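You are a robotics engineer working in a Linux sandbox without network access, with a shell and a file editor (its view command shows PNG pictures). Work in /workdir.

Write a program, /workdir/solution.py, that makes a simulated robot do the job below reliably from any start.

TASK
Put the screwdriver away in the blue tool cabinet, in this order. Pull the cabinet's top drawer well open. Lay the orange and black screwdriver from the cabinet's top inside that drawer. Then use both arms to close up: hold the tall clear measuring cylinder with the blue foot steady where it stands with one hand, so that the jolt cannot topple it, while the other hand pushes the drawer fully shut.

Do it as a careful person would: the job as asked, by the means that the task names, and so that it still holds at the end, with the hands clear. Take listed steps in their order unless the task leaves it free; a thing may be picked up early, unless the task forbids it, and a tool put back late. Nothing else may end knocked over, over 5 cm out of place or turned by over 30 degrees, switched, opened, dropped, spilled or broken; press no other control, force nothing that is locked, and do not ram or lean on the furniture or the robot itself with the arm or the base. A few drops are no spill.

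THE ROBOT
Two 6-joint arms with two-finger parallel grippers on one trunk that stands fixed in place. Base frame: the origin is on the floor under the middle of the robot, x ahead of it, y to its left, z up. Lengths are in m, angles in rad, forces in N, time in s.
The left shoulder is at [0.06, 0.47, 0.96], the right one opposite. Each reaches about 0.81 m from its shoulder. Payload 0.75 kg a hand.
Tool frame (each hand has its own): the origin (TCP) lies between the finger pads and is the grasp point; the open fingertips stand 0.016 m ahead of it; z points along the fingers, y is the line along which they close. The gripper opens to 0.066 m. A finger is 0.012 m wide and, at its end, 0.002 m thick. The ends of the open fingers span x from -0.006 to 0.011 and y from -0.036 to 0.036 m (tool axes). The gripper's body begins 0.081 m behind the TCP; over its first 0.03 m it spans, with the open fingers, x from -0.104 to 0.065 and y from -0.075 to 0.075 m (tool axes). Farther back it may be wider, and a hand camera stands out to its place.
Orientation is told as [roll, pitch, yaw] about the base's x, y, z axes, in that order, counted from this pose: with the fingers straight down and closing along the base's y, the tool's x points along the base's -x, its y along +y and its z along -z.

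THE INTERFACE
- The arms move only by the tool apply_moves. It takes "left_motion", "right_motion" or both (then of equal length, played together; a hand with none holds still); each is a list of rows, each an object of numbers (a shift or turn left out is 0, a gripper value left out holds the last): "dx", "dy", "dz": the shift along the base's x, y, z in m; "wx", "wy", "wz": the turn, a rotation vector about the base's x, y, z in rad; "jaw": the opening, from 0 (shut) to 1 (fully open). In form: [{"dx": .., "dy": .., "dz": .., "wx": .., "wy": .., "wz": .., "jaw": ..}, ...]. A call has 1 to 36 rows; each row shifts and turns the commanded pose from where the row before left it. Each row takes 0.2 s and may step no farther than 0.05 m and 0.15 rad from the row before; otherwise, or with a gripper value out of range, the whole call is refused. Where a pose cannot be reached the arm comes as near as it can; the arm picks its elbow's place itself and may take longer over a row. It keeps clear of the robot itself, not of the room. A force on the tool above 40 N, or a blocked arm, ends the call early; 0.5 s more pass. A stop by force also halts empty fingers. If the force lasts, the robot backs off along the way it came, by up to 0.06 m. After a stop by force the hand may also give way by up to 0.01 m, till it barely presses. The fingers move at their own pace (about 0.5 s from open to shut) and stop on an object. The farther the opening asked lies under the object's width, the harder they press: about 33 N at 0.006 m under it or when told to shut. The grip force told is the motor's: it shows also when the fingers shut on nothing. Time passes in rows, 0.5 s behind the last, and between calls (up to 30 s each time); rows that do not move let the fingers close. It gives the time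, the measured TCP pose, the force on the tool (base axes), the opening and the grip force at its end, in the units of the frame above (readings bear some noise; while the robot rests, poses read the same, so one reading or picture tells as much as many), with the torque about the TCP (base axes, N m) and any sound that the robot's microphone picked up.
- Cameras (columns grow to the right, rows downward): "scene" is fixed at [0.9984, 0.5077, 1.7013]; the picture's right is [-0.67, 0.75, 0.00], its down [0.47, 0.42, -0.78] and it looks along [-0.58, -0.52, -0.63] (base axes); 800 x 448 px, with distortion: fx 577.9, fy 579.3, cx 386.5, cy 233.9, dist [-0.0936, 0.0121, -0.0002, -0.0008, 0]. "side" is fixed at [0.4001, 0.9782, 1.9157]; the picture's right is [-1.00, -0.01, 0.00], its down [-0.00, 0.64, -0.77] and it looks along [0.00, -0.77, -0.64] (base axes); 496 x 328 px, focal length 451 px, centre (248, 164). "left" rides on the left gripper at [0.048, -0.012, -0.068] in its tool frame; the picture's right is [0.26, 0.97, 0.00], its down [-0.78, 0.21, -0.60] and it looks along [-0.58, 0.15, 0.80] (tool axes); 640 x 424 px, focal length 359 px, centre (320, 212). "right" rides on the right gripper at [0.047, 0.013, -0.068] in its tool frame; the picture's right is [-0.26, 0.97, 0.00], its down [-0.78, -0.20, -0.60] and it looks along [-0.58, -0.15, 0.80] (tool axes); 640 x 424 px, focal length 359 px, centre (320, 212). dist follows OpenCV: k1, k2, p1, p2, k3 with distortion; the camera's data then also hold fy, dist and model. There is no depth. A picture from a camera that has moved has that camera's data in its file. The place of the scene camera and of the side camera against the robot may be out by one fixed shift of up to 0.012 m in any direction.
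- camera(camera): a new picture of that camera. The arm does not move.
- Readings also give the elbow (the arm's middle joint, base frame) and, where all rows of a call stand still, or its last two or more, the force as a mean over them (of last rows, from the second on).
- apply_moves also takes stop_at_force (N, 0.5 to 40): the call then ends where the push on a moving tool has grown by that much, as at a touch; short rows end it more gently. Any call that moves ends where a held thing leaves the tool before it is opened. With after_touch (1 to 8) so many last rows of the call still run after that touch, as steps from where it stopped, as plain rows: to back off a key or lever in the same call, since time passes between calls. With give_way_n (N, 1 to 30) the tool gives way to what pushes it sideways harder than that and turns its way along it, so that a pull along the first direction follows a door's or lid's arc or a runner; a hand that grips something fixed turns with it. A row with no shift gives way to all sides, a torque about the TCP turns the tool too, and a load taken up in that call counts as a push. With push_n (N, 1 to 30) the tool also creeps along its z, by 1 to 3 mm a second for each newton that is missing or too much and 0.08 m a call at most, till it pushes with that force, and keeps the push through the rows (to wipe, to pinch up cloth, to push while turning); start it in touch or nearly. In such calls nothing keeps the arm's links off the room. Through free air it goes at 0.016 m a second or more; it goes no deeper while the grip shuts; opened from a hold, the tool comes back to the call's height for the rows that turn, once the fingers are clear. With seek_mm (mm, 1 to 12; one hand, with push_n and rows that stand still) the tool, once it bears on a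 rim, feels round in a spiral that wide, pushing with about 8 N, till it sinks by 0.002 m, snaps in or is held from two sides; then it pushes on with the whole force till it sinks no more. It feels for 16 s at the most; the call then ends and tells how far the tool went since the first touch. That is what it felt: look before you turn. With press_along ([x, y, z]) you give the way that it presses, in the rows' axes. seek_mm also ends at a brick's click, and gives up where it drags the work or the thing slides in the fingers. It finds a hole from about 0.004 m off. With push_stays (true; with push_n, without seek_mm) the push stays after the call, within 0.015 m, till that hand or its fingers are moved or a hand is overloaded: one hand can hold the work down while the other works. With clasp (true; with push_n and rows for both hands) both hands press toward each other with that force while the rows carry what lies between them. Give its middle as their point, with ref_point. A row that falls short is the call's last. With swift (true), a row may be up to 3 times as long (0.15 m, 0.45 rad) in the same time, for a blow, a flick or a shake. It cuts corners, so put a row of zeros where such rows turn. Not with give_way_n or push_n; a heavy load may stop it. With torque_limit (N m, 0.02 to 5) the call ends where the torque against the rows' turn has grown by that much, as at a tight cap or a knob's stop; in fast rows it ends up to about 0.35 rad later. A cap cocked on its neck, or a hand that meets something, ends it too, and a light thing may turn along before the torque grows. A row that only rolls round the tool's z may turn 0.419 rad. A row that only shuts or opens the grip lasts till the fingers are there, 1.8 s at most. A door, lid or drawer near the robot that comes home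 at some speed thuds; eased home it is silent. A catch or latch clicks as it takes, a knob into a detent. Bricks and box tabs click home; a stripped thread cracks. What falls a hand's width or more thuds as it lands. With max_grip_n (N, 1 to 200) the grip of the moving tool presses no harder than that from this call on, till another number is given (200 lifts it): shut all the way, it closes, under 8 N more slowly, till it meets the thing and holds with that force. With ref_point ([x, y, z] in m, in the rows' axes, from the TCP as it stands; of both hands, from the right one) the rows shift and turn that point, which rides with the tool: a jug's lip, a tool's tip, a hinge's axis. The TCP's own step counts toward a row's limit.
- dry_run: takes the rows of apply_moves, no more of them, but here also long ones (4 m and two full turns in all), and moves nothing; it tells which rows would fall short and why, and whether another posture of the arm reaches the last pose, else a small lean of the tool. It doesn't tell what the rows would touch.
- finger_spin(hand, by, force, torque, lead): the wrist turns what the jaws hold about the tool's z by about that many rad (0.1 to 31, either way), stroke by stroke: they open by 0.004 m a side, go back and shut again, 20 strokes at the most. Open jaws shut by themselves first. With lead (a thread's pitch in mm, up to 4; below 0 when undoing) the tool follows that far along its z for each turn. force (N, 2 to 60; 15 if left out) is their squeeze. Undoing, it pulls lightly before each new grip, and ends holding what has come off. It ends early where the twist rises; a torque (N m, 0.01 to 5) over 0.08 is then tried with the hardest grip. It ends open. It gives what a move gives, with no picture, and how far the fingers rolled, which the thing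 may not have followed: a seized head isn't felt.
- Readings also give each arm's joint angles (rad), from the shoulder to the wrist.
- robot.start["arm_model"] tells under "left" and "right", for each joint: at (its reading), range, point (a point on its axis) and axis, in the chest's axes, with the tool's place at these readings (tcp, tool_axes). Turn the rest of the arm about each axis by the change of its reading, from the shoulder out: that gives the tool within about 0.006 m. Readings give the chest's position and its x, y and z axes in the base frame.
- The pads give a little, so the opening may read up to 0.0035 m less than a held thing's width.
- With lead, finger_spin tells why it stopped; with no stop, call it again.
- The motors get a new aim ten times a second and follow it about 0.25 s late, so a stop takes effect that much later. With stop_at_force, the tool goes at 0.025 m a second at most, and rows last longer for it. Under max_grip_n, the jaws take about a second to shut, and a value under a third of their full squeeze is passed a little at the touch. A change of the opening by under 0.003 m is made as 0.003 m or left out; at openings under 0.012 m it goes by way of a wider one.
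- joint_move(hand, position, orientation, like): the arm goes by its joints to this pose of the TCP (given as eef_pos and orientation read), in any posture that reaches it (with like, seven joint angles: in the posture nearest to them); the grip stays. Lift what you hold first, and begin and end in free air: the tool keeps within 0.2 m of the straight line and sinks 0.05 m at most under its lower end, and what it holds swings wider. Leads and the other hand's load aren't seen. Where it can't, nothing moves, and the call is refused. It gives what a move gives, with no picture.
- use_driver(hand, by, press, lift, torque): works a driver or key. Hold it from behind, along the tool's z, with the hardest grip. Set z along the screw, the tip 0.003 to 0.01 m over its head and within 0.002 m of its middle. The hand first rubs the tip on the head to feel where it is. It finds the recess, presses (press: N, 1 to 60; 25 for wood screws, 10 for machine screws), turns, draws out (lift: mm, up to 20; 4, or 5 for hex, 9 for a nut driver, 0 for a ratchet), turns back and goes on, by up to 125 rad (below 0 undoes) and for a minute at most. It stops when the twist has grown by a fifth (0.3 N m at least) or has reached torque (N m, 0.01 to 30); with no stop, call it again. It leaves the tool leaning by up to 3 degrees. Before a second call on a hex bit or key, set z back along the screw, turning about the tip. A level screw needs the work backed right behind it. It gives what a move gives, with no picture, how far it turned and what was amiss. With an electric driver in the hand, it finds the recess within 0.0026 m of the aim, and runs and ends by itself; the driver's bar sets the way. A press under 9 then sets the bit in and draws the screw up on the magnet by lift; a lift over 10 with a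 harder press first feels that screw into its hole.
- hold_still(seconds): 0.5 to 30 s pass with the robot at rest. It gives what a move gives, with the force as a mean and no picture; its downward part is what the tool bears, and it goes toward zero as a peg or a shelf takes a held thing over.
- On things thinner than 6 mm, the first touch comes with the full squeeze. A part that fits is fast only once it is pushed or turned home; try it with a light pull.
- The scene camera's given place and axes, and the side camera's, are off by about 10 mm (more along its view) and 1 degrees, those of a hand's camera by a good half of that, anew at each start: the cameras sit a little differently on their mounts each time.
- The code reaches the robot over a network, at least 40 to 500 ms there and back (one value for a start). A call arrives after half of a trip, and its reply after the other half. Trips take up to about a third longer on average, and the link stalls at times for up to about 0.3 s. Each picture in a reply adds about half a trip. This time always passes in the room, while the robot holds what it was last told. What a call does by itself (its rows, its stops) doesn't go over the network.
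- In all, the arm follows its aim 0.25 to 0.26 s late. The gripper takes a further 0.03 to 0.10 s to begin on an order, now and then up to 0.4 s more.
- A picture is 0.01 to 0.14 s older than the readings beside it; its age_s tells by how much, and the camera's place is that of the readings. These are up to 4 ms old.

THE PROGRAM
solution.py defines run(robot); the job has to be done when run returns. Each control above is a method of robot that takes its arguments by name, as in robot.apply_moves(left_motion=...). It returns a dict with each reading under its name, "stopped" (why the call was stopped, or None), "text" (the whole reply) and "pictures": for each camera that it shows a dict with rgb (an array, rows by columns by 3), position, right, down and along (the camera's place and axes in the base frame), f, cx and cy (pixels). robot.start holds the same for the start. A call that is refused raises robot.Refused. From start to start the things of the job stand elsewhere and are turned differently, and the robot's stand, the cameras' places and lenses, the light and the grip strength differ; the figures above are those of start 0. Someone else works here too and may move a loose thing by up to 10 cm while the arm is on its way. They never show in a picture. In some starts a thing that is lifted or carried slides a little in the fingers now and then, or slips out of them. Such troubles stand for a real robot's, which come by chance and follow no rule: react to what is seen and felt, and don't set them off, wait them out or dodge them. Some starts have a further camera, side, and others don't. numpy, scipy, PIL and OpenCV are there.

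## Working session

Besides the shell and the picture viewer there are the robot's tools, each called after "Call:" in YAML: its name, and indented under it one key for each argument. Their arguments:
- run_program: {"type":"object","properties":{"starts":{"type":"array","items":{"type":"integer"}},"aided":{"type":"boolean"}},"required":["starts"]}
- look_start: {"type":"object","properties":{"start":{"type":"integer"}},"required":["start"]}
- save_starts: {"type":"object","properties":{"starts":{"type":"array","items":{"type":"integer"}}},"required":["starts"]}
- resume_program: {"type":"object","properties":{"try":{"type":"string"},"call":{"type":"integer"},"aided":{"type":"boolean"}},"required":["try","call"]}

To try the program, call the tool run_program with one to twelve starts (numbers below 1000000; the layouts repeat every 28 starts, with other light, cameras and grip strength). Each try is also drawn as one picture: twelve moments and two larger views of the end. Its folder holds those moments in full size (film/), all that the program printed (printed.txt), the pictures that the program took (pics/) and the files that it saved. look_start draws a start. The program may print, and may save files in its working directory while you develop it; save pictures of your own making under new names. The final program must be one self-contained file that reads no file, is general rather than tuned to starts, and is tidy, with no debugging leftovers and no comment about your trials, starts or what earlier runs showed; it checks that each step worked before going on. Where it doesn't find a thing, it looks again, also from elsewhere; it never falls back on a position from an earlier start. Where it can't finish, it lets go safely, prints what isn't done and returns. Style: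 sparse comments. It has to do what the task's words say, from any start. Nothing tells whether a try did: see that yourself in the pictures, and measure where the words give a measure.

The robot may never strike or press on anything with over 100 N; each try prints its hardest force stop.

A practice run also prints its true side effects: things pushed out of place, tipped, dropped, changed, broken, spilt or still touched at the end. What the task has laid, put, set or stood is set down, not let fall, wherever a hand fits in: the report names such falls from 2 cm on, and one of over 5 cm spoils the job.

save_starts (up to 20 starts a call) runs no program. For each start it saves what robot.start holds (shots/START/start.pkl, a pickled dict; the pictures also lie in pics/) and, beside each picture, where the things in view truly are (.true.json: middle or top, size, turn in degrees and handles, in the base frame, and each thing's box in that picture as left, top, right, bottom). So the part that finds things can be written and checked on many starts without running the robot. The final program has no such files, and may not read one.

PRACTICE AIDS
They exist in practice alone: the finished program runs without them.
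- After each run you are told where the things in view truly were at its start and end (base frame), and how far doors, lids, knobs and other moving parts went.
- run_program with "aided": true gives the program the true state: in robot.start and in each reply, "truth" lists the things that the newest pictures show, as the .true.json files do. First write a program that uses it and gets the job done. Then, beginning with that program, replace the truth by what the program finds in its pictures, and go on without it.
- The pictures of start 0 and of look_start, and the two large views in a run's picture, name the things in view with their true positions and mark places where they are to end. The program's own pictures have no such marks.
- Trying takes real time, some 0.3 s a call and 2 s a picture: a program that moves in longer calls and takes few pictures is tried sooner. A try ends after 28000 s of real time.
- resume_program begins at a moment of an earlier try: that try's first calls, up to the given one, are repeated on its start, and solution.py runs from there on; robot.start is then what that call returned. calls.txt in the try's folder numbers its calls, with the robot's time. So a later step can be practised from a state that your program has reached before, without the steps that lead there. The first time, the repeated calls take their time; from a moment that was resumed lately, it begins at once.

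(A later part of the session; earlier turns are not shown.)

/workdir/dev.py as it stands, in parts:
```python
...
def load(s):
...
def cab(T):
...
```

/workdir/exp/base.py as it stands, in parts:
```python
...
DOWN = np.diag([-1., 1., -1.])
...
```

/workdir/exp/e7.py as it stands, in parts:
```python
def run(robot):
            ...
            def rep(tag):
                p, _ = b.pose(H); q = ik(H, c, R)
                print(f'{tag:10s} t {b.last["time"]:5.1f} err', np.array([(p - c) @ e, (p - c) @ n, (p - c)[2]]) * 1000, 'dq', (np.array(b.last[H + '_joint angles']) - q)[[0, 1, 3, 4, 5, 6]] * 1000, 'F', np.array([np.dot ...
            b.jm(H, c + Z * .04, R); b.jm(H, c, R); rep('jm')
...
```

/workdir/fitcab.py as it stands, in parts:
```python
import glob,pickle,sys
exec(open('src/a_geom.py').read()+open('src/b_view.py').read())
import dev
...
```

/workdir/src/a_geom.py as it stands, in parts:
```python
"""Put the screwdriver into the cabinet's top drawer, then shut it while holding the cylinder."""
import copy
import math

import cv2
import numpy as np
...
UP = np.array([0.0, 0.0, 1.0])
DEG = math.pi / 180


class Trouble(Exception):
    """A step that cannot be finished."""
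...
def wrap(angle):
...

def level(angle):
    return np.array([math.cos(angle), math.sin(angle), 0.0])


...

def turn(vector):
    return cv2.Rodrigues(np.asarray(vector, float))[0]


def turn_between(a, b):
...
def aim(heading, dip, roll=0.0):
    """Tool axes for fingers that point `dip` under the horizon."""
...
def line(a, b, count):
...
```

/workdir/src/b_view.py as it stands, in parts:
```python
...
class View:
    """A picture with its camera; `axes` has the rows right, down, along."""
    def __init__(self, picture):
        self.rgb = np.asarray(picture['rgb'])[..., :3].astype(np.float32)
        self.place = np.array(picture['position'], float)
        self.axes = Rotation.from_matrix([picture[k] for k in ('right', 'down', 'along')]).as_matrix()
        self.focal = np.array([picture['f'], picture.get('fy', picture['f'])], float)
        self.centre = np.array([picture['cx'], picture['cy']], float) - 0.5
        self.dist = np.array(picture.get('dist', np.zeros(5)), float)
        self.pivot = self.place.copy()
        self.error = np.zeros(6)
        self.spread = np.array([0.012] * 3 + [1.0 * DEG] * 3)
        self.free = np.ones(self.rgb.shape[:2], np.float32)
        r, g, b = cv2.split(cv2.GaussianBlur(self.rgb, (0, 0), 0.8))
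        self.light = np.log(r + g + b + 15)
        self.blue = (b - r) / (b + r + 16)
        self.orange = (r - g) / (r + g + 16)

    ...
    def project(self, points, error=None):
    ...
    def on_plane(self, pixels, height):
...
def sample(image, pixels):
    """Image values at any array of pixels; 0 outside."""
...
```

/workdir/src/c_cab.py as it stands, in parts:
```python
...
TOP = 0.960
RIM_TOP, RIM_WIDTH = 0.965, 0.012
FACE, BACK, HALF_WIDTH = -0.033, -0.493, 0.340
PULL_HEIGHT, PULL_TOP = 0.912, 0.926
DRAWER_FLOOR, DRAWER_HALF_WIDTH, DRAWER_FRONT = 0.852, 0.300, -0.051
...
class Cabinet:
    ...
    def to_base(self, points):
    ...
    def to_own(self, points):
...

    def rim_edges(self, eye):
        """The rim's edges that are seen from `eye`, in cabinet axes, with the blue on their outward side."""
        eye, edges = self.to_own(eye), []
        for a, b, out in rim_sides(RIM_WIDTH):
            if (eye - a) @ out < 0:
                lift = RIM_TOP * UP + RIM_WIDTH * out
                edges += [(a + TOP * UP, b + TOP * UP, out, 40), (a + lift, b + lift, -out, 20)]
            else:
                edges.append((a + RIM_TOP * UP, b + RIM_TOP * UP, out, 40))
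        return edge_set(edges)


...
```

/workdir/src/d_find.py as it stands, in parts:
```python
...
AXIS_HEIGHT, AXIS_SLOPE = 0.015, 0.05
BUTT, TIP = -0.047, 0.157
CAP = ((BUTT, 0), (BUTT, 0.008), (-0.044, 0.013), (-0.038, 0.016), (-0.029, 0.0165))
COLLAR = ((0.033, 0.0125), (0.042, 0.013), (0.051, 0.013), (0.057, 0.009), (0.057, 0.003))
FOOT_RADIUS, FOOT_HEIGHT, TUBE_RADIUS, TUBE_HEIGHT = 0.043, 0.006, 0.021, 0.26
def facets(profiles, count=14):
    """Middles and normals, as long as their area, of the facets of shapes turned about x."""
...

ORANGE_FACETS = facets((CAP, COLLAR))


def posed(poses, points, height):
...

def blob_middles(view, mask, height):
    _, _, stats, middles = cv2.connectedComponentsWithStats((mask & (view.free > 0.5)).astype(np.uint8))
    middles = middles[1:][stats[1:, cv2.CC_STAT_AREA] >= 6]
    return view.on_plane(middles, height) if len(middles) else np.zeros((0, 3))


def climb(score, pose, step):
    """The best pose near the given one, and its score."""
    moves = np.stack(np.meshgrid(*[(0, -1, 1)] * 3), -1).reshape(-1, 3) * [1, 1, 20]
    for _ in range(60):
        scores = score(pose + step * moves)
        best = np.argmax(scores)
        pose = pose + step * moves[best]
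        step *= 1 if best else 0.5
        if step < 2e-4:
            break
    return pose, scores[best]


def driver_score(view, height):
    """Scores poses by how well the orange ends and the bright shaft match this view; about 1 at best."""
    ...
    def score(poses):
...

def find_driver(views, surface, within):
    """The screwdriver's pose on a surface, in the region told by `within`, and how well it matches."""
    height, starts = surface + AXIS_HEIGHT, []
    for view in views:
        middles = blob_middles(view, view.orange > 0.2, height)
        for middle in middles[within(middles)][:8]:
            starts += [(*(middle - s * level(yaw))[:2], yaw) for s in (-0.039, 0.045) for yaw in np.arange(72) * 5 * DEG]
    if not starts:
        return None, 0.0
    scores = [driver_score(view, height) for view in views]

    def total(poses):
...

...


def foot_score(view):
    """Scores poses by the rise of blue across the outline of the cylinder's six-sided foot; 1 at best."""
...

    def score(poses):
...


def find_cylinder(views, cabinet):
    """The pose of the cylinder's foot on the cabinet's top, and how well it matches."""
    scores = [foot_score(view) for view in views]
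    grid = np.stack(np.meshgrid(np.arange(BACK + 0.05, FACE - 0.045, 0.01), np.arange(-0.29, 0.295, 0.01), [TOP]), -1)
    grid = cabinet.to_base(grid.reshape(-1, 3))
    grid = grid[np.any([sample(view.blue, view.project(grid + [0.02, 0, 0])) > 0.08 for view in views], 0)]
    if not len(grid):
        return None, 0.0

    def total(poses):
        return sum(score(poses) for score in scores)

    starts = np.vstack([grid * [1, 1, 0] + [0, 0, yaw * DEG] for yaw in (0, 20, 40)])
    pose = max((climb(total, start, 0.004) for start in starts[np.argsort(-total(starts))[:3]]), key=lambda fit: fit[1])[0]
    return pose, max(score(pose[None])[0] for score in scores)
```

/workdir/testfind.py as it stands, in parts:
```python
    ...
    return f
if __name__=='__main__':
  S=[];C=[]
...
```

View /workdir/pics/z.png

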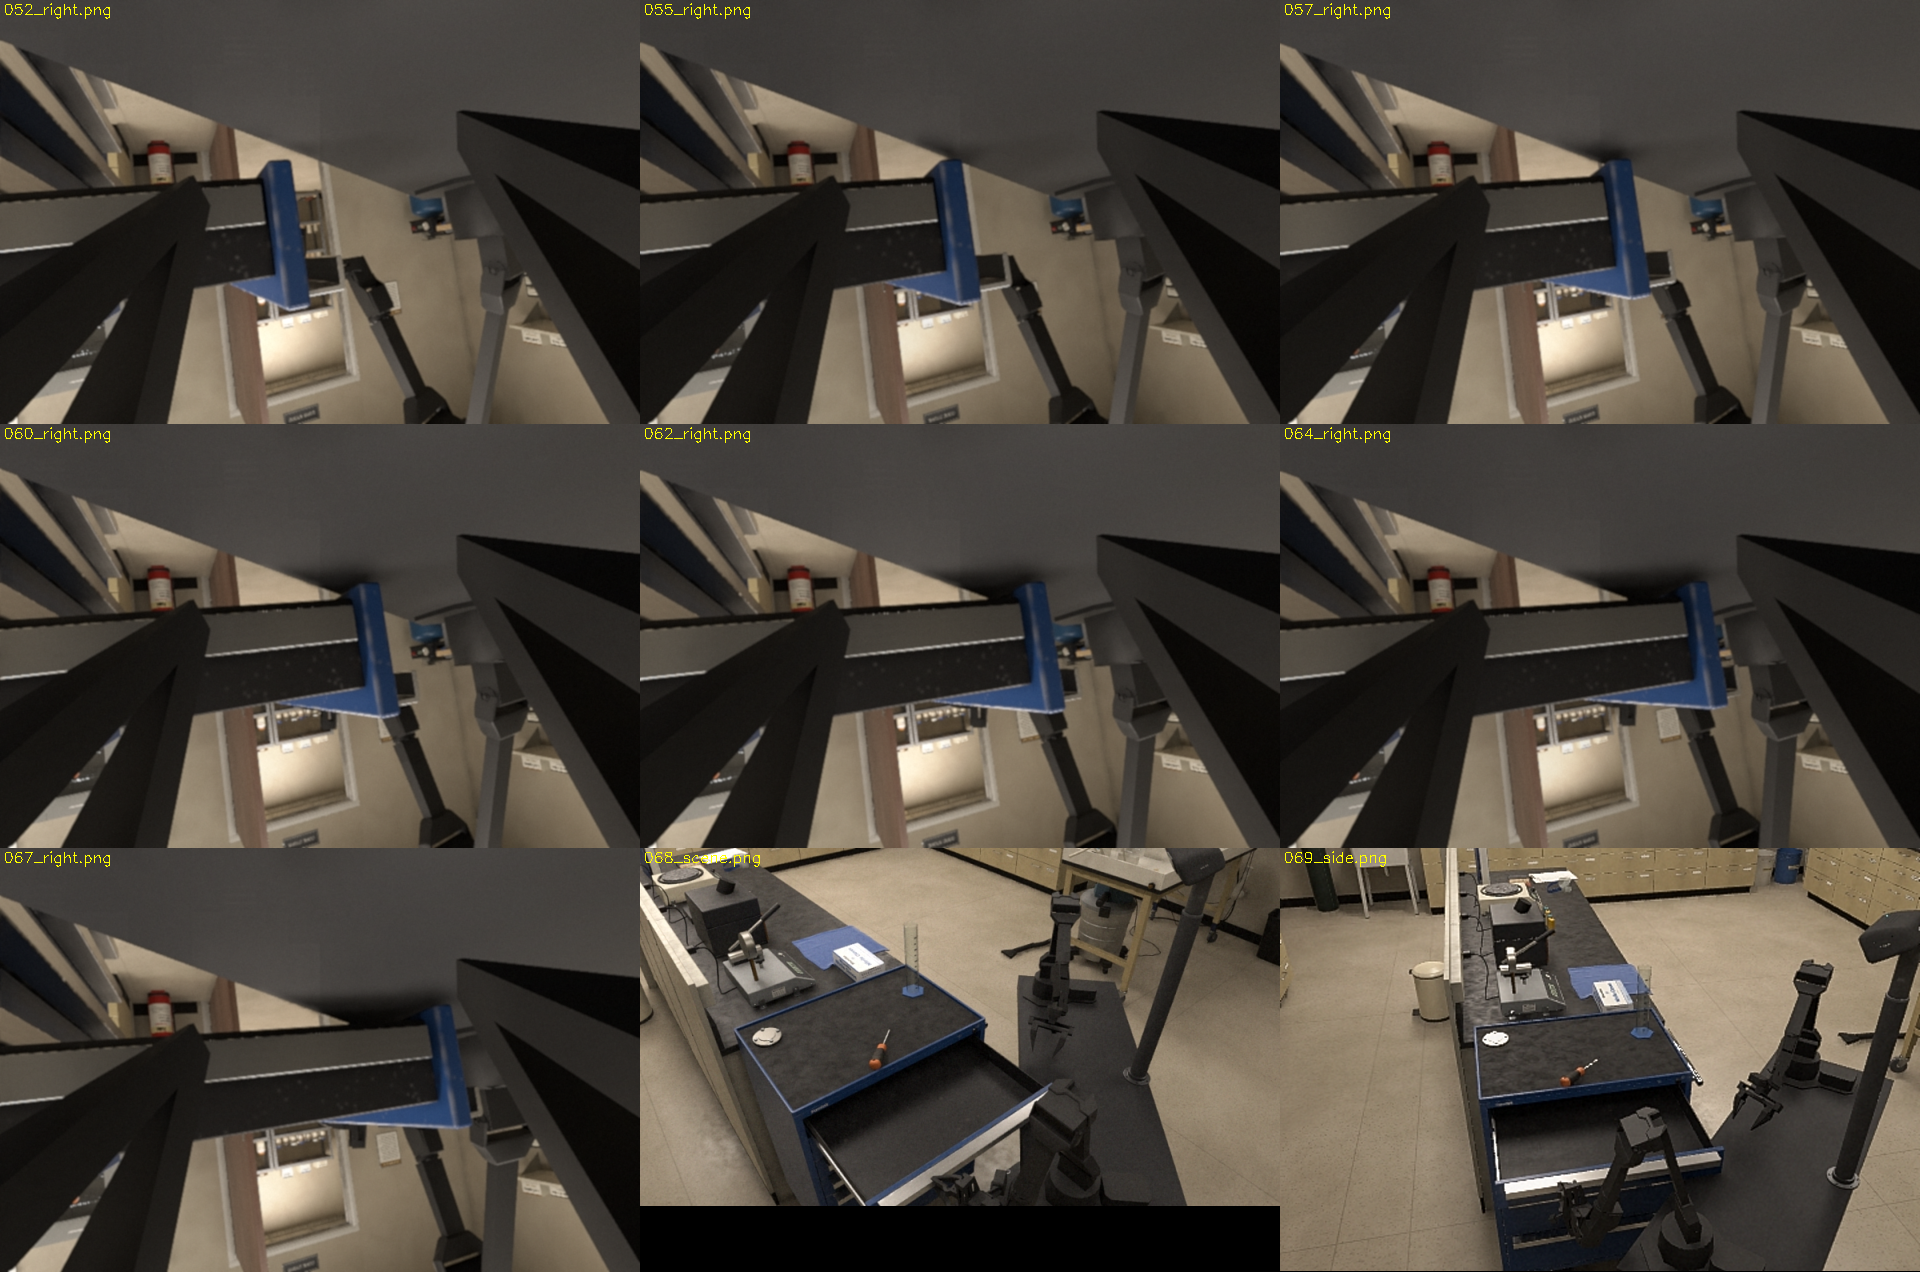

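```bash
cd /workdir; python3 - <<'EOF'
s=open('src/a_geom.py').read()
a=s.index('def level'); b=s.index('def turn(')
s=s[:a]+'''def excess(value):
    return np.maximum(value, 0)


def level(angle):
    return np.stack([np.cos(angle), np.sin(angle), np.zeros_like(angle)], -1)


def bearing(v):
    return np.arctan2(v[..., 1], v[..., 0])


def about(i, j, angle):
    """Rotation matrices that turn axis i toward axis j."""
    matrix = np.zeros(np.shape(angle) + (3, 3)) + np.eye(3)
    matrix[..., i, i] = matrix[..., j, j] = np.cos(angle)
    matrix[..., j, i], matrix[..., i, j] = np.sin(angle), -np.sin(angle)
    return matrix


def rot_x(angle):
    return about(1, 2, angle)


def rot_y(angle):
    return about(2, 0, angle)


def rot_z(angle):
    return about(0, 1, angle)


def inverted(axes):
    return np.swapaxes(axes, -1, -2)


def apply(axes, vectors):
    return (axes @ vectors[..., None])[..., 0]


'''+s[b:]
s=s.replace("import copy\nimport math\n","import copy\nimport math\nfrom collections import namedtuple\n")
s=s.replace("DEG = math.pi / 180\n","DOWN = np.diag([-1.0, 1.0, -1.0])\nDEG = math.pi / 180\n")
s+='''

def optimise(cost, low, high, seed=None):
    """The cheapest parameters between the bounds, and their cost; with a seed, only near that."""
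    random, low, high = np.random.default_rng(0), np.array(low, float), np.array(high, float)
    samples = random.uniform(low, high, (2500, len(low))) if seed is None else np.array([seed])
    for spread in (0.08, 0.04, 0.015) if seed is None else (0.015, 0.015):
        best = samples[np.argsort(cost(samples))[:12]]
        others = random.choice(best, 300) + random.normal(size=(300, len(low))) * spread * (high - low)
        samples = np.vstack([best, others.clip(low, high)])
    costs = cost(samples)
    return samples[np.argmin(costs)], costs.min()
'''
open('src/a_geom.py','w').write(s)

s=open('src/c_cab.py').read()
s=s.replace('''    def rim_edges(self, eye):''','''    def has_on_top(self, points):
        x, y, _ = self.to_own(points).T
        return (x > BACK) & (x < FACE + 0.005) & (abs(y) < HALF_WIDTH)

    def has_in_drawer(self, points, opening):
        x, y, _ = self.to_own(points).T
        return (x > BACK + opening) & (x < DRAWER_FRONT + opening) & (abs(y) < DRAWER_HALF_WIDTH)

    def rim_edges(self, eye):''')
s+='''

def measure_opening(views, cabinet, low, high):
    """How far the top drawer is out, by the edge between its blue front and its bright pull; None if unseen."""
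    openings, total, best = np.arange(low, high, 0.001), 0, 0
    edge = line((PULL_ROOT, -0.26, PULL_TOP), (PULL_ROOT, 0.26, PULL_TOP), 40)
    for view in views:
        spots = [view.project(cabinet.to_base(edge + (openings + d)[:, None, None] * [1, 0, 0])) for d in (-0.003, 0.003)]
        rise = sample(view.light, spots[1]) - sample(view.light, spots[0])
        fade = sample(view.blue, spots[0]) - sample(view.blue, spots[1])
        seen = sample(view.free, spots[0]) * sample(view.free, spots[1])
        total = total + np.mean(seen * np.tanh(rise.clip(0)) * np.tanh(4 * fade.clip(0)), 1)
    return openings[np.argmax(total)] if np.max(total) > 0.08 else None
'''
s=s.replace("openings, total, best = np.arange(low, high, 0.001), 0, 0","openings, total = np.arange(low, high, 0.001), 0")
s=s.replace("PULL_HEIGHT, PULL_TOP = 0.912, 0.926","PULL_HEIGHT, PULL_TOP, PULL_ROOT = 0.912, 0.926, -0.035")
open('src/c_cab.py','w').write(s)

s=open('src/d_find.py').read()
a=s.index('def blob_middles'); b=s.index('def climb')
s=s[:a]+s[b:]
a=s.index('def find_driver'); b=s.index('def foot_score')
s=s[:a]+'''def orange_spots(view, cabinet, opening):
    """The places of orange patches, by the height of the surface that they lie on."""
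    _, _, stats, middles = cv2.connectedComponentsWithStats(((view.orange > 0.2) & (view.free > 0.5)).astype(np.uint8))
    areas = stats[:, cv2.CC_STAT_AREA]
    middles = middles[[k for k in np.argsort(-areas) if k and areas[k] >= 6]]
    if not len(middles):
        return {}
    high, low = (view.on_plane(middles, surface + AXIS_HEIGHT) for surface in (TOP, DRAWER_FLOOR))
    on_top = cabinet.has_on_top(high)
    return {TOP: high[on_top][:4], DRAWER_FLOOR: low[~on_top & cabinet.has_in_drawer(low, opening)][:4]}


def find_driver(views, cabinet, opening, known=None):
    """The screwdriver on the top or in the drawer, or None; where the views allow it, as already known."""
    spots, fits = [orange_spots(view, cabinet, opening) for view in views], []
    for surface in (TOP, DRAWER_FLOOR):
        scores = [driver_score(view, surface + AXIS_HEIGHT) for view in views]
        starts = np.array([(*(spot - s * level(yaw))[:2], yaw) for found in spots for spot in found.get(surface, ())
                           for s in (-0.039, 0.045) for yaw in np.arange(72) * 5 * DEG])
        if not len(starts):
            continue

        def total(poses):
            return sum(view.weight * score(poses).clip(-0.1) for view, score in zip(views, scores))

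        starts, seeds = starts[np.argsort(-total(starts))], []
        for _ in range(4):
            seeds.append((starts[0], 1.0))
            starts = starts[abs(wrap(starts[:, 2] - starts[0, 2])) > 25 * DEG]
        if known and known.surface == surface:
            seeds.append((known.pose, 1.15))
        for seed, favour in seeds:
            pose, value = climb(total, seed, 0.004)
            fits.append((value * favour, Sighting(pose, surface, sum(score(pose[None])[0].clip(0) for score in scores))))
    best = max(fits, key=lambda fit: fit[0])[1] if fits else None
    return best if best and best.match > 0.45 else None


'''+s[b:]
a=s.index('def find_cylinder')
s=s[:a]+'''def find_cylinder(views, cabinet):
    """The cylinder's foot on the cabinet's top, or None."""
    scores = [foot_score(view) for view in views]
    grid = np.stack(np.meshgrid(np.arange(BACK + 0.04, FACE - 0.035, 0.01), np.arange(-0.3, 0.305, 0.01), [TOP]), -1)
    grid = cabinet.to_base(grid.reshape(-1, 3))
    around = grid + 0.025 * level(np.arange(6) * 60 * DEG)[:, None]
    grid = grid[np.any([np.sum(sample(view.blue, view.project(around)) > 0.07, 0) >= 2 for view in views], 0)]
    if not len(grid):
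        return None

    def total(poses):
        return sum(view.weight * score(poses) for view, score in zip(views, scores))

    starts = np.vstack([grid * [1, 1, 0] + [0, 0, yaw * DEG] for yaw in (0, 20, 40)])
    fits = [climb(total, start, 0.004) for start in starts[np.argsort(-total(starts))[:3]]]
    pose = max(fits, key=lambda fit: fit[1])[0]
    match = sum(score(pose[None])[0] for score in scores)
    return Sighting(pose, TOP, match) if match > 0.3 else None


def has_moved(old, new, distance):
    return old.surface != new.surface or math.dist(old.pose[:2], new.pose[:2]) > distance
'''
s=s.replace("ORANGE_FACETS = facets((CAP, COLLAR))\n","ORANGE_FACETS = facets((CAP, COLLAR))\nSighting = namedtuple('Sighting', 'pose surface match')\n")
open('src/d_find.py','w').write(s)
s=open('src/b_view.py').read()
s=s.replace("        self.error = np.zeros(6)\n","        self.error, self.weight = np.zeros(6), 1.0\n")
open('src/b_view.py','w').write(s)
EOF
cat > src/e_arm.py <<'EOF'


# ---------------------------------------------------------------- the arms
# Joints: waist, shoulder, elbow, forearm roll, wrist pitch, hand roll. The pitch's sign is the wrist's `branch`.

UPPER_ARM, FOREARM, HAND, KINK, FULL_JAW = 0.3058, 0.300, 0.1997, 0.1962, 0.066
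LOWEST = np.array([-2.9, -1.7, 0.45, -2.95, -1.75, -2.95])
HIGHEST = np.array([2.9, 1.17, 3.0, 2.95, 2.1, 2.95])

# Balls (x, y, z, radius) in tool axes that cover a shut finger and the rest of a hand.
FINGER = np.array([[-0.001, 0.001, 0.015, 0.001], [0.009, 0.001, 0.015, 0.001], [0.002, 0.004, 0.001, 0.007],
                   [0.001, 0.008, -0.018, 0.013], [-0.001, 0.014, -0.048, 0.021]])
PALM = np.array([[0.052, 0, -0.072, 0.018], [0.035, 0, -0.09, 0.02], [-0.082, 0, -0.103, 0.031], [-0.04, 0, -0.1, 0.026],
                 [0.01, 0, -0.125, 0.042], [0, 0, -0.165, 0.038]] + [[0, y, -0.093, 0.024] for y in (-0.056, -0.02, 0.02, 0.056)])
FINGER_BALLS = 2 * len(FINGER)


def joint_lag(q, way):
    """How far the soft joints stand from their aim after moving up (1), down (-1) or not at all (0)."""
    lever = max(UPPER_ARM * math.sin(q[1] + KINK) + FOREARM * math.sin(q[1] + q[2]), 0.15)
    sag = np.array([0, 0.049 * lever + 0.0015, 0.010, 0, 0, 0])
    friction = np.array([0.004, 0.049 * lever - 0.0015, 0.013, 0.008, 0.006, 0.008])
    return sag - 0.9 * way * friction


class Link:
    """The robot with its newest readings."""

    def __init__(self, robot):
        self.robot, self.readings = robot, robot.start

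    def call(self, control, **arguments):
        self.readings = getattr(self.robot, control)(**arguments)
        return self.readings['stopped']


class Arm:
    """One arm; its poses are true ones, that is, readings corrected by `shift` and (in tool axes) `twist`."""

    def __init__(self, link, name):
        side = 1 if name == 'left' else -1
        self.link, self.name, self.side = link, name, side
        self.shoulder, self.signs = np.array([0.06, 0.47 * side, 0.96]), np.array([-side, 1, 1, -side, 1, -side])
        self.command = self.joints - joint_lag(self.joints, 0)
        self.shift, self.twist = np.zeros(3), np.zeros(3)
        self.load = np.zeros((0, 4))
        view = View(link.readings['pictures'][name])
        axes = Rotation.from_euler('xyz', self.reading('orientation')).as_matrix() @ DOWN
        self.mount = self.told_mount = ((view.place - self.reading('eef_pos')) @ axes, view.axes @ axes)
        self.palm = PALM.copy()
        self.palm[0, 1] = self.mount[0][1]

    def reading(self, what):
        return self.link.readings[f'{self.name}_{what}']

    @property
    def joints(self):
        return np.delete(self.reading('joint angles'), 2) * self.signs

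    @property
    def width(self):
        return self.reading('width')

    def chain(self, q):
        """Elbow, wrist, TCP and tool axes as the motors would read them."""
        q = np.moveaxis(q, -1, 0)
        upper, fore = (rot_z(q[0]) @ rot_y(q[1] + bend) for bend in (KINK, q[2]))
        axes = fore @ rot_z(q[3]) @ rot_y(q[4]) @ rot_z(q[5])
        elbow = self.shoulder + UPPER_ARM * upper[..., 2]
        wrist = elbow + FOREARM * fore[..., 2]
        return elbow, wrist, wrist + HAND * axes[..., 2], axes

    def pose(self, q=None):
        tcp, axes = self.chain(self.joints if q is None else q)[2:]
        return tcp + self.shift, axes @ turn(self.twist)

    def solve(self, tcp, axes, branch, span=None):
        """Joints for a pose, out of range if it is too far; with `span`, the pose is drawn in to that."""
        axes = axes @ turn(-self.twist)
        wrist = tcp - self.shift - HAND * axes[..., 2] - self.shoulder
        far = np.linalg.norm(wrist, axis=-1)
        slope, far = np.arccos(wrist[..., 2] / far), np.minimum(far, span or math.inf)
        upper, fore = (slope + way * np.arccos(np.clip((a * a + far * far - b * b) / (2 * a * far), -1, 1))
                       for way, a, b in ((-1, UPPER_ARM, FOREARM), (1, FOREARM, UPPER_ARM)))
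        m = inverted(rot_z(bearing(wrist)) @ rot_y(fore)) @ axes
        return np.stack([bearing(wrist), upper - KINK, fore - upper + KINK - 5 * excess(far - UPPER_ARM - FOREARM),
                         np.arctan2(branch * m[..., 1, 2], branch * m[..., 0, 2]),
                         branch * np.arccos(m[..., 2, 2].clip(-1, 1)),
                         np.arctan2(branch * m[..., 2, 1], -branch * m[..., 2, 0])], -1)

    def balls(self, q, width):
        """Middles and radii of balls that cover the fingers, the hand, the arm and its load, in that order."""
        (elbow, wrist, _, _), (tcp, axes) = self.chain(q), self.pose(q)
        fingers = FINGER[:, :3] + np.multiply.outer(width, [0, 0.5, 0])[..., None, :]
        tool = [tcp[..., None, :] + part @ inverted(axes)
                for part in (fingers, fingers * [1, -1, 1], self.palm[:, :3], self.load[:, :3])]
        links = [wrist + share * (elbow - wrist) for share in np.linspace(0, 1, 9)] + [(elbow + self.shoulder) / 2]
        middles = np.concatenate(tool[:3] + [np.stack(links, -2), tool[3]], -2)
        return middles, np.r_[FINGER[:, 3], FINGER[:, 3], PALM[:, 3], [0.04, 0.04], [0.035] * 7, 0.05, self.load[:, 3]]

    def play(self, rows, **options):
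        for first in range(0, len(rows), 36):
            stopped = self.link.call('apply_moves', **{self.name + '_motion': rows[first:first + 36]}, **options)
            if stopped:
                self.command = self.joints - joint_lag(self.joints, 0)
                return False
        return True

    def follow(self, path, touching=False):
        """Leads the joints along a path, a row for each point, with an aim that makes up for their lag."""
        anchor, way, rows = self.joints, np.zeros(6), []
        lag, command = anchor - self.command, self.command
        for q in path:
            going = abs(q - anchor) > 0.002
            way, anchor = np.where(going, np.sign(q - anchor), way), np.where(going, q, anchor)
            lag = np.where(going, joint_lag(q, way), lag)
            (here, now), (there, then) = self.chain(command)[2:], self.chain(anchor - lag)[2:]
            step, command = np.r_[there - here, turn_between(now, then)], anchor - lag
            count = int(max(np.linalg.norm(step[:3]) / 0.045, np.linalg.norm(step[3:]) / 0.14)) + 1
            rows += [dict(zip(('dx', 'dy', 'dz', 'wx', 'wy', 'wz'), (step / count).tolist()))] * count
        if not self.play(rows):
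            return False
        self.command = command if touching else np.where(way != 0, self.joints - joint_lag(self.joints, way), command)
        return True

    def glide(self, tcp, axes, pace, touching=False):
        """Moves the tool in a straight line, `pace` metres a row; False if it was stopped."""
        here, now = self.pose()
        swing = turn_between(now, axes)
        shares = np.linspace(0, 1, int(max(math.dist(here, tcp), np.linalg.norm(swing) / 4) / pace) + 2)[1:, None]
        path = self.solve(here + shares * (tcp - here), Rotation.from_rotvec(shares * swing).as_matrix() @ now,
                          np.sign(self.joints[4]), span=0.603)
        return self.follow(np.unwrap(np.vstack([self.joints, path]), axis=0)[1:], touching)

    def reach(self, tcp, axes, pace, within=0.003):
        """Glides to a pose in free air and corrects what is left; False if it does not get close."""
        for _ in range(4):
            self.glide(tcp, axes, pace)
            miss = math.dist(self.pose()[0], tcp)
            if miss < within:
                break
        return miss < within + 0.006

    def back_off(self, shift, pace=0.012):
        tcp, axes = self.pose()
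        return self.reach(tcp + shift, axes, pace, 0.015)

    def swing(self, goal, splits=2):
        """Goes to a posture by the joints, in shorter stretches if the robot refuses."""
        start = self.joints
        command = goal - joint_lag(goal, np.sign(goal - start) * (abs(goal - start) > 0.02))
        tcp, axes = self.chain(command)[2:]
        try:
            self.link.call('joint_move', hand=self.name, position=tcp.tolist(),
                           orientation=Rotation.from_matrix(axes @ DOWN).as_euler('xyz').tolist(),
                           like=np.insert(command * self.signs, 2, 0).tolist())
            self.command = command
        except self.link.robot.Refused:
            if not splits:
                raise
            self.swing((start + goal) / 2, splits - 1)
            self.swing(goal, splits - 1)

    def set_jaw(self, width, stages=1, force=200):
        openings = np.linspace(self.width, width, stages + 1)[1:] / FULL_JAW
        self.play([{'jaw': float(np.clip(o, 0, 1))} for o in openings] + [{'dx': 0.0}] * 2, max_grip_n=force)
EOF
cat > src/f_plan.py <<'EOF'


# ---------------------------------------------------------------- planning

UNFIT = 100
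WIDE_OPEN = 0.31
DRIVER_RADII = ((-0.03, -0.01, 0.01, 0.028, 0.045, 0.055, 0.06, TIP), (0.0165, 0.016, 0.014, 0.012, 0.013, 0.011, 0.003, 0.003))
DRIVER_BALLS = np.array([[s, 0, -AXIS_SLOPE * s, np.interp(s, *DRIVER_RADII) - 0.0015] for s in np.linspace(-0.033, 0.155, 9)])
Grasp = namedtuple('Grasp', 'arm choice cost tcp axes width gape postures')


class World:
    """What is known of the cabinet, the things on it and the two arms."""

    def __init__(self, arms):
        self.arms, self.opening = arms, 0.0
        self.cabinet = self.driver = self.cylinder = None

    def other(self, arm):
        return self.arms[arm is self.arms[0]]

    def boxes(self, opening):
        inner, front = DRAWER_HALF_WIDTH, opening + DRAWER_FRONT
        return [((BACK, -HALF_WIDTH, 0), (FACE, HALF_WIDTH, TOP)),
                ((FACE - RIM_WIDTH, -HALF_WIDTH, 0), (FACE, HALF_WIDTH, RIM_TOP)),
                ((BACK, HALF_WIDTH, 0), (FACE, 0.42, 0.92)),
                ((FACE, 0.27, PULL_TOP), (0, 0.31, 0.955)),
                ((FACE, -inner, 0), (0, inner, 0.833)),
                ((BACK, -0.325, 0.835), (front, 0.325, DRAWER_FLOOR)),
                ((BACK, inner, 0.835), (front, 0.325, 0.915)),
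                ((BACK, -0.325, 0.835), (front, -inner, 0.915)),
                ((front, -0.325, 0.835), (opening + PULL_ROOT, 0.325, PULL_TOP)),
                ((front, -inner, 0.9), (opening, inner, PULL_TOP))]

    def gaps(self, arm, q, width, opening=None):
        """For each of the arm's balls: the gap to the furniture, and that to the cylinder and the other arm."""
        middles, radii = arm.balls(q, width)
        points, other = middles.reshape(-1, 3).T.astype(np.float32), self.other(arm)
        solid, loose = box_gap(points, (-0.3, -0.6, 0), (0.18, 0.6, 0.833)), np.inf
        if self.cabinet:
            own = self.cabinet.to_own(points.T).T.astype(np.float32, order='C')
            for low, high in self.boxes(self.opening if opening is None else opening):
                solid = np.minimum(solid, box_gap(own, low, high))
        if self.cylinder:
            away = np.hypot(*(points[:2] - self.cylinder.pose[:2, None]))
            for radius, height in ((TUBE_RADIUS, TUBE_HEIGHT), (FOOT_RADIUS, FOOT_HEIGHT)):
                loose = np.minimum(loose, np.hypot(excess(away - radius), excess(points[2] - TOP - height)))
        elbow, wrist, tcp, _ = other.chain(other.joints)
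        for middle, radius in [(p, 0.07) for p in line(elbow, wrist, 5)] + [(0.5 * (wrist + tcp), 0.125), (tcp, 0.05)]:
            loose = np.minimum(loose, box_gap(points, middle, middle) - radius)
        return [gap.reshape(middles.shape[:-1]) - radii for gap in (solid, loose)]

    def strain(self, arm, q, width, opening=None, fingers_free=True):
        """How awkward each posture is; UNFIT or more where it cannot be used."""
        beyond = np.sum(excess(LOWEST - q) + excess(q - HIGHEST), -1)
        cost, fit = UNFIT * (2 + beyond), beyond == 0
        q = q[fit]
        solid, loose = self.gaps(arm, q, np.broadcast_to(width, fit.shape)[fit], opening)
        loose = loose[:, 0 if fingers_free else FINGER_BALLS:].min(1, initial=1)
        clash = excess(-0.0009 - solid.min(1, initial=1)) + excess(0.008 - loose)
        cost[fit] = (UNFIT * (clash > 0) + 3000 * clash + (excess(0.05 - loose) / 0.025) ** 2
                     + (excess(0.02 - solid[:, FINGER_BALLS:FINGER_BALLS + 20].min(1, initial=1)) / 0.015) ** 2
                     + (excess(0.9 - q[:, 2]) / 0.45) ** 2 + (excess(0.4 - abs(q[:, 4])) / 0.12) ** 2
                     + np.sum(excess(abs(q[:, [3, 5]]) - 2.6), 1))
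        return cost

    def route(self, arm, goal):
        """Postures, the goal last, between which the joints can swing clear of everything."""
        start, random = arm.joints, np.random.default_rng(0)
        ends = np.array([start, goal])
        end_gaps, end_points = np.minimum(*self.gaps(arm, ends, arm.width)), arm.balls(ends, arm.width)[0]

        def rate(vias):
            corners = np.concatenate([np.tile(start, (len(vias), 1, 1)), vias, np.tile(goal, (len(vias), 1, 1))], 1)
            legs = np.diff(corners, axis=1)
            q = corners[:, :-1, None] + legs[:, :, None] * np.linspace(0.1, 1, 10)[:, None]
            q = q.reshape(len(vias), -1, 6)
            gaps, points = np.minimum(*self.gaps(arm, q, arm.width)), arm.balls(q, arm.width)[0]
            wanted = 0.045
            for gap, point in zip(end_gaps, end_points):
                wanted = np.minimum(wanted, gap + 0.2 * np.linalg.norm(points - point, axis=-1) - 0.003)
            length = np.linalg.norm(legs * [1, 1, 0.7, 0.4, 0.4, 0.2], axis=2).sum(1)
            return excess(wanted - gaps).max((1, 2)), length

        vias = line(start, goal, 4)[None, 1:3]
        if rate(vias)[0][0] == 0:
            return [goal]
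        low, high = LOWEST.copy(), HIGHEST.copy()
        if start[4] * goal[4] > 0:
            (low if goal[4] > 0 else high)[4] = 0.3 * np.sign(goal[4])
        vias = start + random.uniform((0, 0.4), (0.6, 1), (150, 2))[..., None] * (goal - start)
        for spread in (1.0, 0.5, 0.3, 0.15):
            others = random.choice(vias, 150) + random.normal(size=(150, 2, 6)) * random.uniform(0, 0.5 * spread, (150, 1, 1))
            vias = np.vstack([vias[:6], others.clip(low, high)])
            lack, length = rate(vias)
            vias = vias[np.argsort(150 * lack + length)[:6]]
        if rate(vias[:1])[0][0] > 0.03:
            raise Trouble(f'the {arm.name} arm has no clear way')
        return [*vias[0], goal]


def box_gap(points, low, high):
    """Distance of points, given as rows of x, y and z, from a box; below 0 inside."""
    x, y, z = (np.maximum(float(a) - p, p - float(b)) for p, a, b in zip(points, low, high))
    return np.sqrt(excess(x) ** 2 + excess(y) ** 2 + excess(z) ** 2) + np.minimum(np.maximum(np.maximum(x, y), z), 0)


def jumps(postures):
    """UNFIT where a joint would have to leap between postures that follow each other."""
    return UNFIT * np.any(abs(np.diff(postures, axis=0)) > 1.2, axis=(0, 2))


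def plan_lookout(world, arm, point):
    """A posture near the shoulder from which the hand's camera sees the point."""
    heading, far = bearing(point - arm.shoulder), math.dist(point[:2], arm.shoulder[:2])
    out, height = np.array([(0.25, 0.48), (0.27, 0.43), (0.28, 0.37), (0.2, 0.37), (0.2, 0.3)]).T
    axes = aim(heading, np.clip(np.arctan2(arm.shoulder[2] + height - 0.13 - point[2], far - out - 0.05) + 25 * DEG, 0.9, 1.8))
    q = arm.solve(arm.shoulder + np.outer(out, level(heading)) + np.outer(height, UP) + HAND * axes[..., 2], axes, 1)
    return q[np.argmin(world.strain(arm, q, FULL_JAW) - height)]


def plan_pull(world, arm, width):
    """Where along the pull, and how turned, a hand can go all the way between shut and open."""
    cabinet = world.cabinet

    def lay_out(choices):
        place, slant, dip, roll, branch = choices.T
        axes = aim(cabinet.yaw + math.pi + slant, dip, np.copysign(math.pi / 2, roll))
        tcp = cabinet.to_base(np.outer(place, [0, 1, 0]) + PULL_HEIGHT * UP)
        stages = [(0, -0.008), (0, 0.06), (0.1, 0.1), (0.2, 0.2), (WIDE_OPEN, WIDE_OPEN), (WIDE_OPEN, WIDE_OPEN + 0.05)]
        q = np.array([arm.solve(tcp + out * cabinet.out, axes, np.sign(branch)) for _, out in stages])
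        cost = np.max([world.strain(arm, p, width, opening) for p, (opening, _) in zip(q, stages)], 0) + jumps(q)
        cost += (slant / 0.25) ** 2 + ((dip - 10 * DEG) / 0.1) ** 2 + (place / 0.25) ** 2
        return cost + 0.3 * np.ptp(q, axis=0).sum(1) + 0.05 * abs(q[1] - arm.joints).sum(1), tcp, axes, q

    choice, cost = optimise(lambda c: lay_out(c)[0], (-0.24, -0.4, 0.05, -1, -1), (0.2, 0.4, 0.4, 1, 1))
    _, tcp, axes, q = lay_out(choice[None])
    return Grasp(arm, choice, cost, tcp[0], axes[0], 0.025, width, q[:, 0])


def driver_grip(station, lean, tilt, facing):
    """Tool axes in the screwdriver's own, leaning along it and tilted round it."""
    return rot_x(tilt) @ rot_y(lean) @ DOWN @ rot_z(np.where(facing > 0, 0, math.pi))


def plan_pick(world, arm, seed=None):
    """The best grip of this hand on the screwdriver; its postures are afar, near, touching and holding."""
    (x, y, yaw), surface, _ = world.driver

    def lay_out(choices):
        station, lean, tilt, facing, depth = choices.T
        width = 2 * np.interp(station, *DRIVER_RADII)
        gape = np.minimum(width + 0.036, FULL_JAW)
        axes = rot_z(yaw) @ driver_grip(station, lean, tilt, facing)
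        spot = [x, y, 0] + np.outer(station, level(yaw)) + np.outer(surface + AXIS_HEIGHT - AXIS_SLOPE * station, UP)
        ahead, tcp = axes[..., 2], spot - depth[:, None] * axes[..., 2]
        touch = tcp + np.outer((gape - width) / 2 * abs(np.sin(tilt)), UP)
        q = np.array([arm.solve(touch - 0.1 * ahead, axes, 1, span=0.595), arm.solve(touch - 0.04 * ahead, axes, 1),
                      arm.solve(touch, axes, 1), arm.solve(tcp, axes, 1)])
        cost = np.max([world.strain(arm, p, w) for p, w in zip(q, (gape, gape, gape, width))], 0) + jumps(q)
        camera = (tcp + apply(axes, arm.palm[0, :3]) - [x, y, surface + AXIS_HEIGHT]) @ rot_z(yaw)
        room = np.linalg.norm(camera[:, None] - DRIVER_BALLS[:, :3], axis=2) - DRIVER_BALLS[:, 3] - PALM[0, 3]
        cost += (excess(0.012 - room.min(1)) / 0.004) ** 2
        cost += np.interp(station, (-0.02, 0.008, 0.025, 0.045, 0.052, 0.069, 0.075, 0.14), (0.6, 0, 0.1, 0.6, 30, 30, 2, 5))
        cost += (lean / 1.0) ** 2 + (tilt / 0.6) ** 2 + (excess(depth - 0.004) / 0.005) ** 2
        return cost + 0.1 * abs(q[0, :, 5] - arm.joints[5]), tcp, axes, width, gape, q

    choice, cost = optimise(lambda c: lay_out(c)[0], (-0.02, -1.05, -0.95, -1, 0.003), (0.14, 1.05, 0.95, 1, 0.012), seed)
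    _, tcp, axes, width, gape, q = lay_out(choice[None])
    return Grasp(arm, choice, cost, tcp[0], axes[0], width[0], gape[0], q[:, 0])


def plan_lay(world, grasp):
    """Where in the drawer the screwdriver, so held, can be laid; its postures are above, half way and down."""
    arm, cabinet, (station, lean, _, facing, depth) = grasp.arm, world.cabinet, grasp.choice
    far_wall = world.opening + DRAWER_FRONT

    def lay_out(choices):
        x, y, yaw, tilt = choices.T
        axes = rot_z(yaw) @ driver_grip(station, lean, tilt, facing)
        handle = cabinet.to_base(np.c_[x, y, np.full(len(x), DRAWER_FLOOR + AXIS_HEIGHT - AXIS_SLOPE * station)])
        tcp = handle + station * level(yaw) - depth * axes[..., 2]
        q = np.array([arm.solve(tcp + rise * UP, axes, 1) for rise in (0.15, 0.075, 0.001)])
        cost = np.max([world.strain(arm, p, grasp.gape) for p in q[:2]] + [world.strain(arm, q[2], grasp.width)], 0) + jumps(q)
        ends = cabinet.to_own([handle + s * level(yaw) for s in (BUTT, TIP)])
        room = np.min([ends[..., 0] - FACE, far_wall - ends[..., 0], DRAWER_HALF_WIDTH - abs(ends[..., 1])], axis=(0, 1))
        cost += UNFIT * (room < 0.025) + (excess(0.08 - room) / 0.035) ** 2 + (tilt / 0.4) ** 2
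        return cost + 0.3 * abs(q[0] - grasp.postures[-1]) @ [1, 1, 0.5, 0.5, 0.5, 0.5], tcp, axes, q

    choice, cost = optimise(lambda c: lay_out(c)[0], (FACE, -0.28, -3.2, -0.8), (far_wall, 0.28, 3.2, 0.8))
    _, tcp, axes, q = lay_out(choice[None])
    return Grasp(arm, choice, cost, tcp[0], axes[0], grasp.width, grasp.gape, q[:, 0])


def plan_hold(world, arm, seed=None):
    """A grip on the cylinder's tube from the side, the camera on top; its postures are afar, near and holding."""
    foot = np.r_[world.cylinder.pose[:2], TOP]

    def lay_out(choices):
        slant, dip, height, branch = choices.T
        axes = aim(bearing(foot - arm.shoulder) + slant, dip, math.pi)
        tcp = foot + np.outer(height, UP) + 0.003 * axes[..., 2]
        q = np.array([arm.solve(tcp - back * axes[..., 2], axes, np.sign(branch)) for back in (0.13, 0.065, 0)])
        cost = np.max([world.strain(arm, p, FULL_JAW, fingers_free=False) for p in q], 0) + jumps(q)
        cost += (slant / 1.2) ** 2 + (dip / 0.4) ** 2 + ((height - 0.14) / 0.04) ** 2
        return cost + 0.3 * np.ptp(q, axis=0).sum(1) + 0.05 * abs(q[0] - arm.joints).sum(1), tcp, axes, q

    choice, cost = optimise(lambda c: lay_out(c)[0], (-1, 0, 0.1, -1), (1, 0.35, 0.19, 1), seed)
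    _, tcp, axes, q = lay_out(choice[None])
    return Grasp(arm, choice, cost, tcp[0], axes[0], 2 * TUBE_RADIUS, FULL_JAW, q[:, 0])
EOF
sed -i 's/def driver_grip(station, lean, tilt, facing)/def driver_grip(lean, tilt, facing)/; s/driver_grip(station, lean, tilt, facing)/driver_grip(lean, tilt, facing)/' src/f_plan.py
cat > testplan.py <<'EOF'
import pickle,sys,time,glob
exec(''.join(open(f).read() for f in sorted(glob.glob('src/[a-f]_*.py'))))
import dev
np.set_printoptions(precision=2,suppress=True,linewidth=220)
class R: pass
def setup(s):
    d,T=dev.load(s); h,a,u=dev.cab(T); r=R(); r.start=d; link=Link(r); arms=[Arm(link,n) for n in('left','right')]
    w=World(arms); w.cabinet=Cabinet(*h[:2],bearing(a))
    w.driver=Sighting(np.r_[T['sd']['handles'][0][:2],T['sd']['yaw']*DEG],TOP,1); w.cylinder=Sighting(np.r_[T['cy']['centre'][:2],0],TOP,1)
    for arm in arms: put(arm,plan_lookout(w,arm,w.cabinet.to_base([-.2,0,TOP])))
    return w,arms
def put(arm,q): arm.link.readings[arm.name+'_joint angles']=np.insert(q*arm.signs,2,0)
if __name__=='__main__':
  for s in (map(int,sys.argv[1:]) if sys.argv[1:] else range(28)):
    w,arms=setup(s); t0=time.time()
    p=plan_pull(w,arms[0],FULL_JAW); w.opening=WIDE_OPEN
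    g=min((plan_pick(w,a) for a in arms),key=lambda g:g.cost); l=plan_lay(w,g); h=plan_hold(w,arms[1]); c=g.choice
    print(f'{s:2d} pull {p.cost:.1f} {p.choice[:3]} | {g.arm.name[0]} {g.cost:5.1f} s {c[0]:.3f} a {c[1]/DEG:3.0f} b {c[2]/DEG:3.0f} f {c[3]>0:d} d {c[4]*1000:4.1f} q3 {g.postures[:,2].min():.2f} gap {w.gaps(g.arm,g.postures,g.gape)[1].min():.3f} | lay {l.cost:.1f} {l.choice} | hold {h.cost:.1f} {h.choice[:3]} {time.time()-t0:.1f}')
EOF
python3 testplan.py
```

```text
 0 pull 1.6 [ 0.04 -0.02  0.15] | r   1.1 s -0.019 a -21 b   5 f 1 d  5.9 q3 0.71 gap 0.039 | lay 0.3 [ 0.11  0.17  1.19 -0.05] | hold 1.3 [-0.19  0.    0.14] 0.6
 1 pull 1.4 [ 0.03 -0.    0.14] | r   0.0 s 0.008 a  -1 b  -1 f 1 d  3.7 q3 0.99 gap 0.118 | lay 0.3 [ 0.08  0.18  1.15 -0.04] | hold 1.2 [-0.19  0.    0.14] 0.8
 2 pull 1.7 [-0.05 -0.01  0.17] | r   2.7 s 0.027 a  29 b -40 f 1 d  7.9 q3 0.69 gap 0.124 | lay 1.1 [ 0.06  0.12 -3.08 -0.26] | hold 1.3 [-0.19  0.    0.14] 0.6
 3 pull 1.4 [ 0.03 -0.    0.14] | r   1.6 s -0.008 a -42 b   4 f 1 d  7.9 q3 0.80 gap 0.155 | lay 0.1 [0.11 0.02 1.04 0.01] | hold 1.3 [-0.2   0.    0.14] 0.5
 4 pull 1.2 [0.07 0.   0.18] | r   1.0 s 0.018 a  41 b   5 f 0 d  6.1 q3 0.71 gap 0.102 | lay 0.2 [ 0.16  0.08 -1.83 -0.01] | hold 1.5 [-0.26  0.    0.14] 0.4
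 5 pull 1.4 [ 0.03 -0.    0.14] | r   0.5 s 0.011 a  26 b   7 f 0 d  5.9 q3 0.91 gap 0.055 | lay 0.2 [ 0.13  0.09 -1.81  0.02] | hold 1.2 [-0.17  0.    0.14] 0.4
 6 pull 1.4 [ 0.03 -0.    0.14] | r   0.9 s 0.026 a  40 b  -2 f 0 d  5.6 q3 0.72 gap 0.126 | lay 0.2 [ 0.08  0.02 -2.74 -0.01] | hold 1.3 [-0.19  0.    0.14] 0.4
 7 pull 1.5 [0.05 0.02 0.17] | r   1.2 s 0.007 a -33 b -15 f 0 d  3.9 q3 0.77 gap 0.043 | lay 0.9 [ 0.1   0.15  1.32 -0.2 ] | hold 1.2 [-0.18  0.    0.14] 0.4
 8 pull 1.7 [-0.05 -0.01  0.17] | r   0.5 s 0.020 a  33 b  -0 f 0 d  4.5 q3 0.84 gap 0.108 | lay 0.5 [ 0.15  0.13 -1.47  0.08] | hold 1.2 [-0.19  0.    0.14] 0.4
 9 pull 1.5 [0.05 0.02 0.17] | l   4.0 s 0.076 a   7 b  43 f 0 d  5.3 q3 0.70 gap 0.098 | lay 0.3 [ 0.12 -0.01 -2.29 -0.  ] | hold 1.2 [-0.17  0.    0.14] 0.6
10 pull 1.4 [ 0.03 -0.    0.14] | r   3.4 s 0.008 a  -4 b -44 f 1 d 10.0 q3 0.69 gap 0.046 | lay 0.4 [ 0.08  0.17  1.47 -0.03] | hold 1.4 [-0.19  0.    0.14] 0.4
11 pull 1.4 [ 0.03 -0.    0.14] | r   0.9 s 0.023 a  36 b  11 f 1 d  3.2 q3 0.74 gap 0.058 | lay 0.3 [ 0.15  0.05 -1.64  0.02] | hold 1.2 [-0.17  0.    0.14] 0.6
12 pull 1.7 [-0.05 -0.01  0.17] | r   1.8 s 0.015 a  25 b -30 f 1 d  6.8 q3 0.65 gap 0.062 | lay 1.3 [ 0.07  0.13 -3.2  -0.31] | hold 1.4 [-0.19  0.    0.14] 0.5
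13 pull 1.4 [ 0.03 -0.    0.14] | r   0.8 s 0.024 a  -1 b  21 f 0 d  5.7 q3 0.77 gap 0.144 | lay 0.5 [0.15 0.19 0.14 0.11] | hold 1.3 [-0.14  0.    0.14] 0.4
14 pull 1.2 [0.07 0.   0.18] | r   4.2 s 0.075 a  33 b -38 f 1 d  3.9 q3 0.60 gap 0.071 | lay 0.5 [ 0.06  0.04 -2.65 -0.05] | hold 1.2 [-0.17  0.    0.14] 0.5
15 pull 1.5 [0.02 0.01 0.17] | r   0.6 s 0.007 a -38 b   3 f 1 d  5.2 q3 0.80 gap 0.091 | lay 0.4 [0.07 0.18 0.74 0.02] | hold 1.2 [-0.16  0.    0.14] 0.5
16 pull 1.6 [-0.07 -0.01  0.17] | l   0.7 s 0.008 a -24 b  19 f 0 d  4.5 q3 0.79 gap 0.311 | lay 0.3 [ 0.07  0.04 -2.25 -0.04] | hold 1.3 [-0.19  0.    0.14] 0.6
17 pull 1.7 [-0.05 -0.01  0.17] | l   1.0 s 0.007 a -39 b -18 f 0 d  3.0 q3 0.80 gap 0.231 | lay 0.3 [ 0.08 -0.    0.98  0.04] | hold 1.3 [-0.15  0.    0.14] 0.6
18 pull 1.7 [-0.05 -0.01  0.17] | r   0.3 s 0.008 a -24 b  -3 f 1 d  4.7 q3 0.98 gap 0.131 | lay 0.2 [ 0.08  0.18  1.46 -0.03] | hold 1.3 [-0.14  0.    0.14] 0.4
19 pull 1.4 [ 0.03 -0.    0.14] | r   0.2 s 0.008 a -22 b  -2 f 1 d  3.9 q3 0.87 gap 0.097 | lay 0.1 [0.07 0.12 1.   0.01] | hold 1.2 [-0.18  0.    0.14] 0.4
20 pull 1.4 [ 0.03 -0.    0.14] | r   0.2 s 0.008 a   3 b   8 f 0 d  3.0 q3 0.86 gap 0.155 | lay 0.5 [0.15 0.19 0.01 0.08] | hold 1.2 [-0.17  0.    0.14] 0.4
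21 pull 1.4 [ 0.03 -0.    0.14] | r   0.3 s 0.009 a -28 b  -1 f 1 d  3.7 q3 0.86 gap 0.055 | lay 0.2 [0.09 0.08 0.53 0.01] | hold 1.3 [-0.19  0.    0.14] 0.4
22 pull 1.4 [ 0.03 -0.    0.14] | r   1.0 s 0.028 a   1 b -24 f 1 d  6.4 q3 0.87 gap 0.049 | lay 0.4 [ 0.07  0.19  1.56 -0.1 ] | hold 1.3 [-0.19  0.    0.14] 0.6
23 pull 1.4 [ 0.03 -0.    0.14] | r   0.4 s 0.008 a  21 b  10 f 1 d  3.4 q3 0.85 gap 0.117 | lay 0.4 [ 0.15  0.11 -1.68  0.03] | hold 1.3 [-0.18  0.    0.14] 0.6
24 pull 1.2 [0.07 0.   0.18] | r   3.6 s 0.077 a  39 b  -3 f 0 d  8.7 q3 0.75 gap 0.059 | lay 0.2 [ 0.08  0.   -2.35 -0.01] | hold 1.2 [-0.18  0.    0.14] 0.6
25 pull 1.2 [0.07 0.   0.18] | r   0.7 s -0.010 a -14 b   3 f 1 d  4.2 q3 0.83 gap 0.038 | lay 0.2 [ 0.07  0.18  1.07 -0.03] | hold 1.2 [-0.17  0.    0.14] 0.6
26 pull 1.4 [0.1  0.02 0.17] | r   3.0 s 0.022 a   2 b -42 f 1 d  9.1 q3 0.69 gap 0.048 | lay 1.6 [ 0.06  0.24  2.17 -0.17] | hold 1.2 [-0.16  0.    0.14] 0.6
27 pull 1.4 [ 0.03 -0.    0.14] | r   0.2 s 0.017 a  19 b  -0 f 0 d  4.8 q3 0.92 gap 0.070 | lay 0.3 [ 0.13  0.1  -1.75  0.04] | hold 1.2 [-0.17  0.    0.14] 0.6
```

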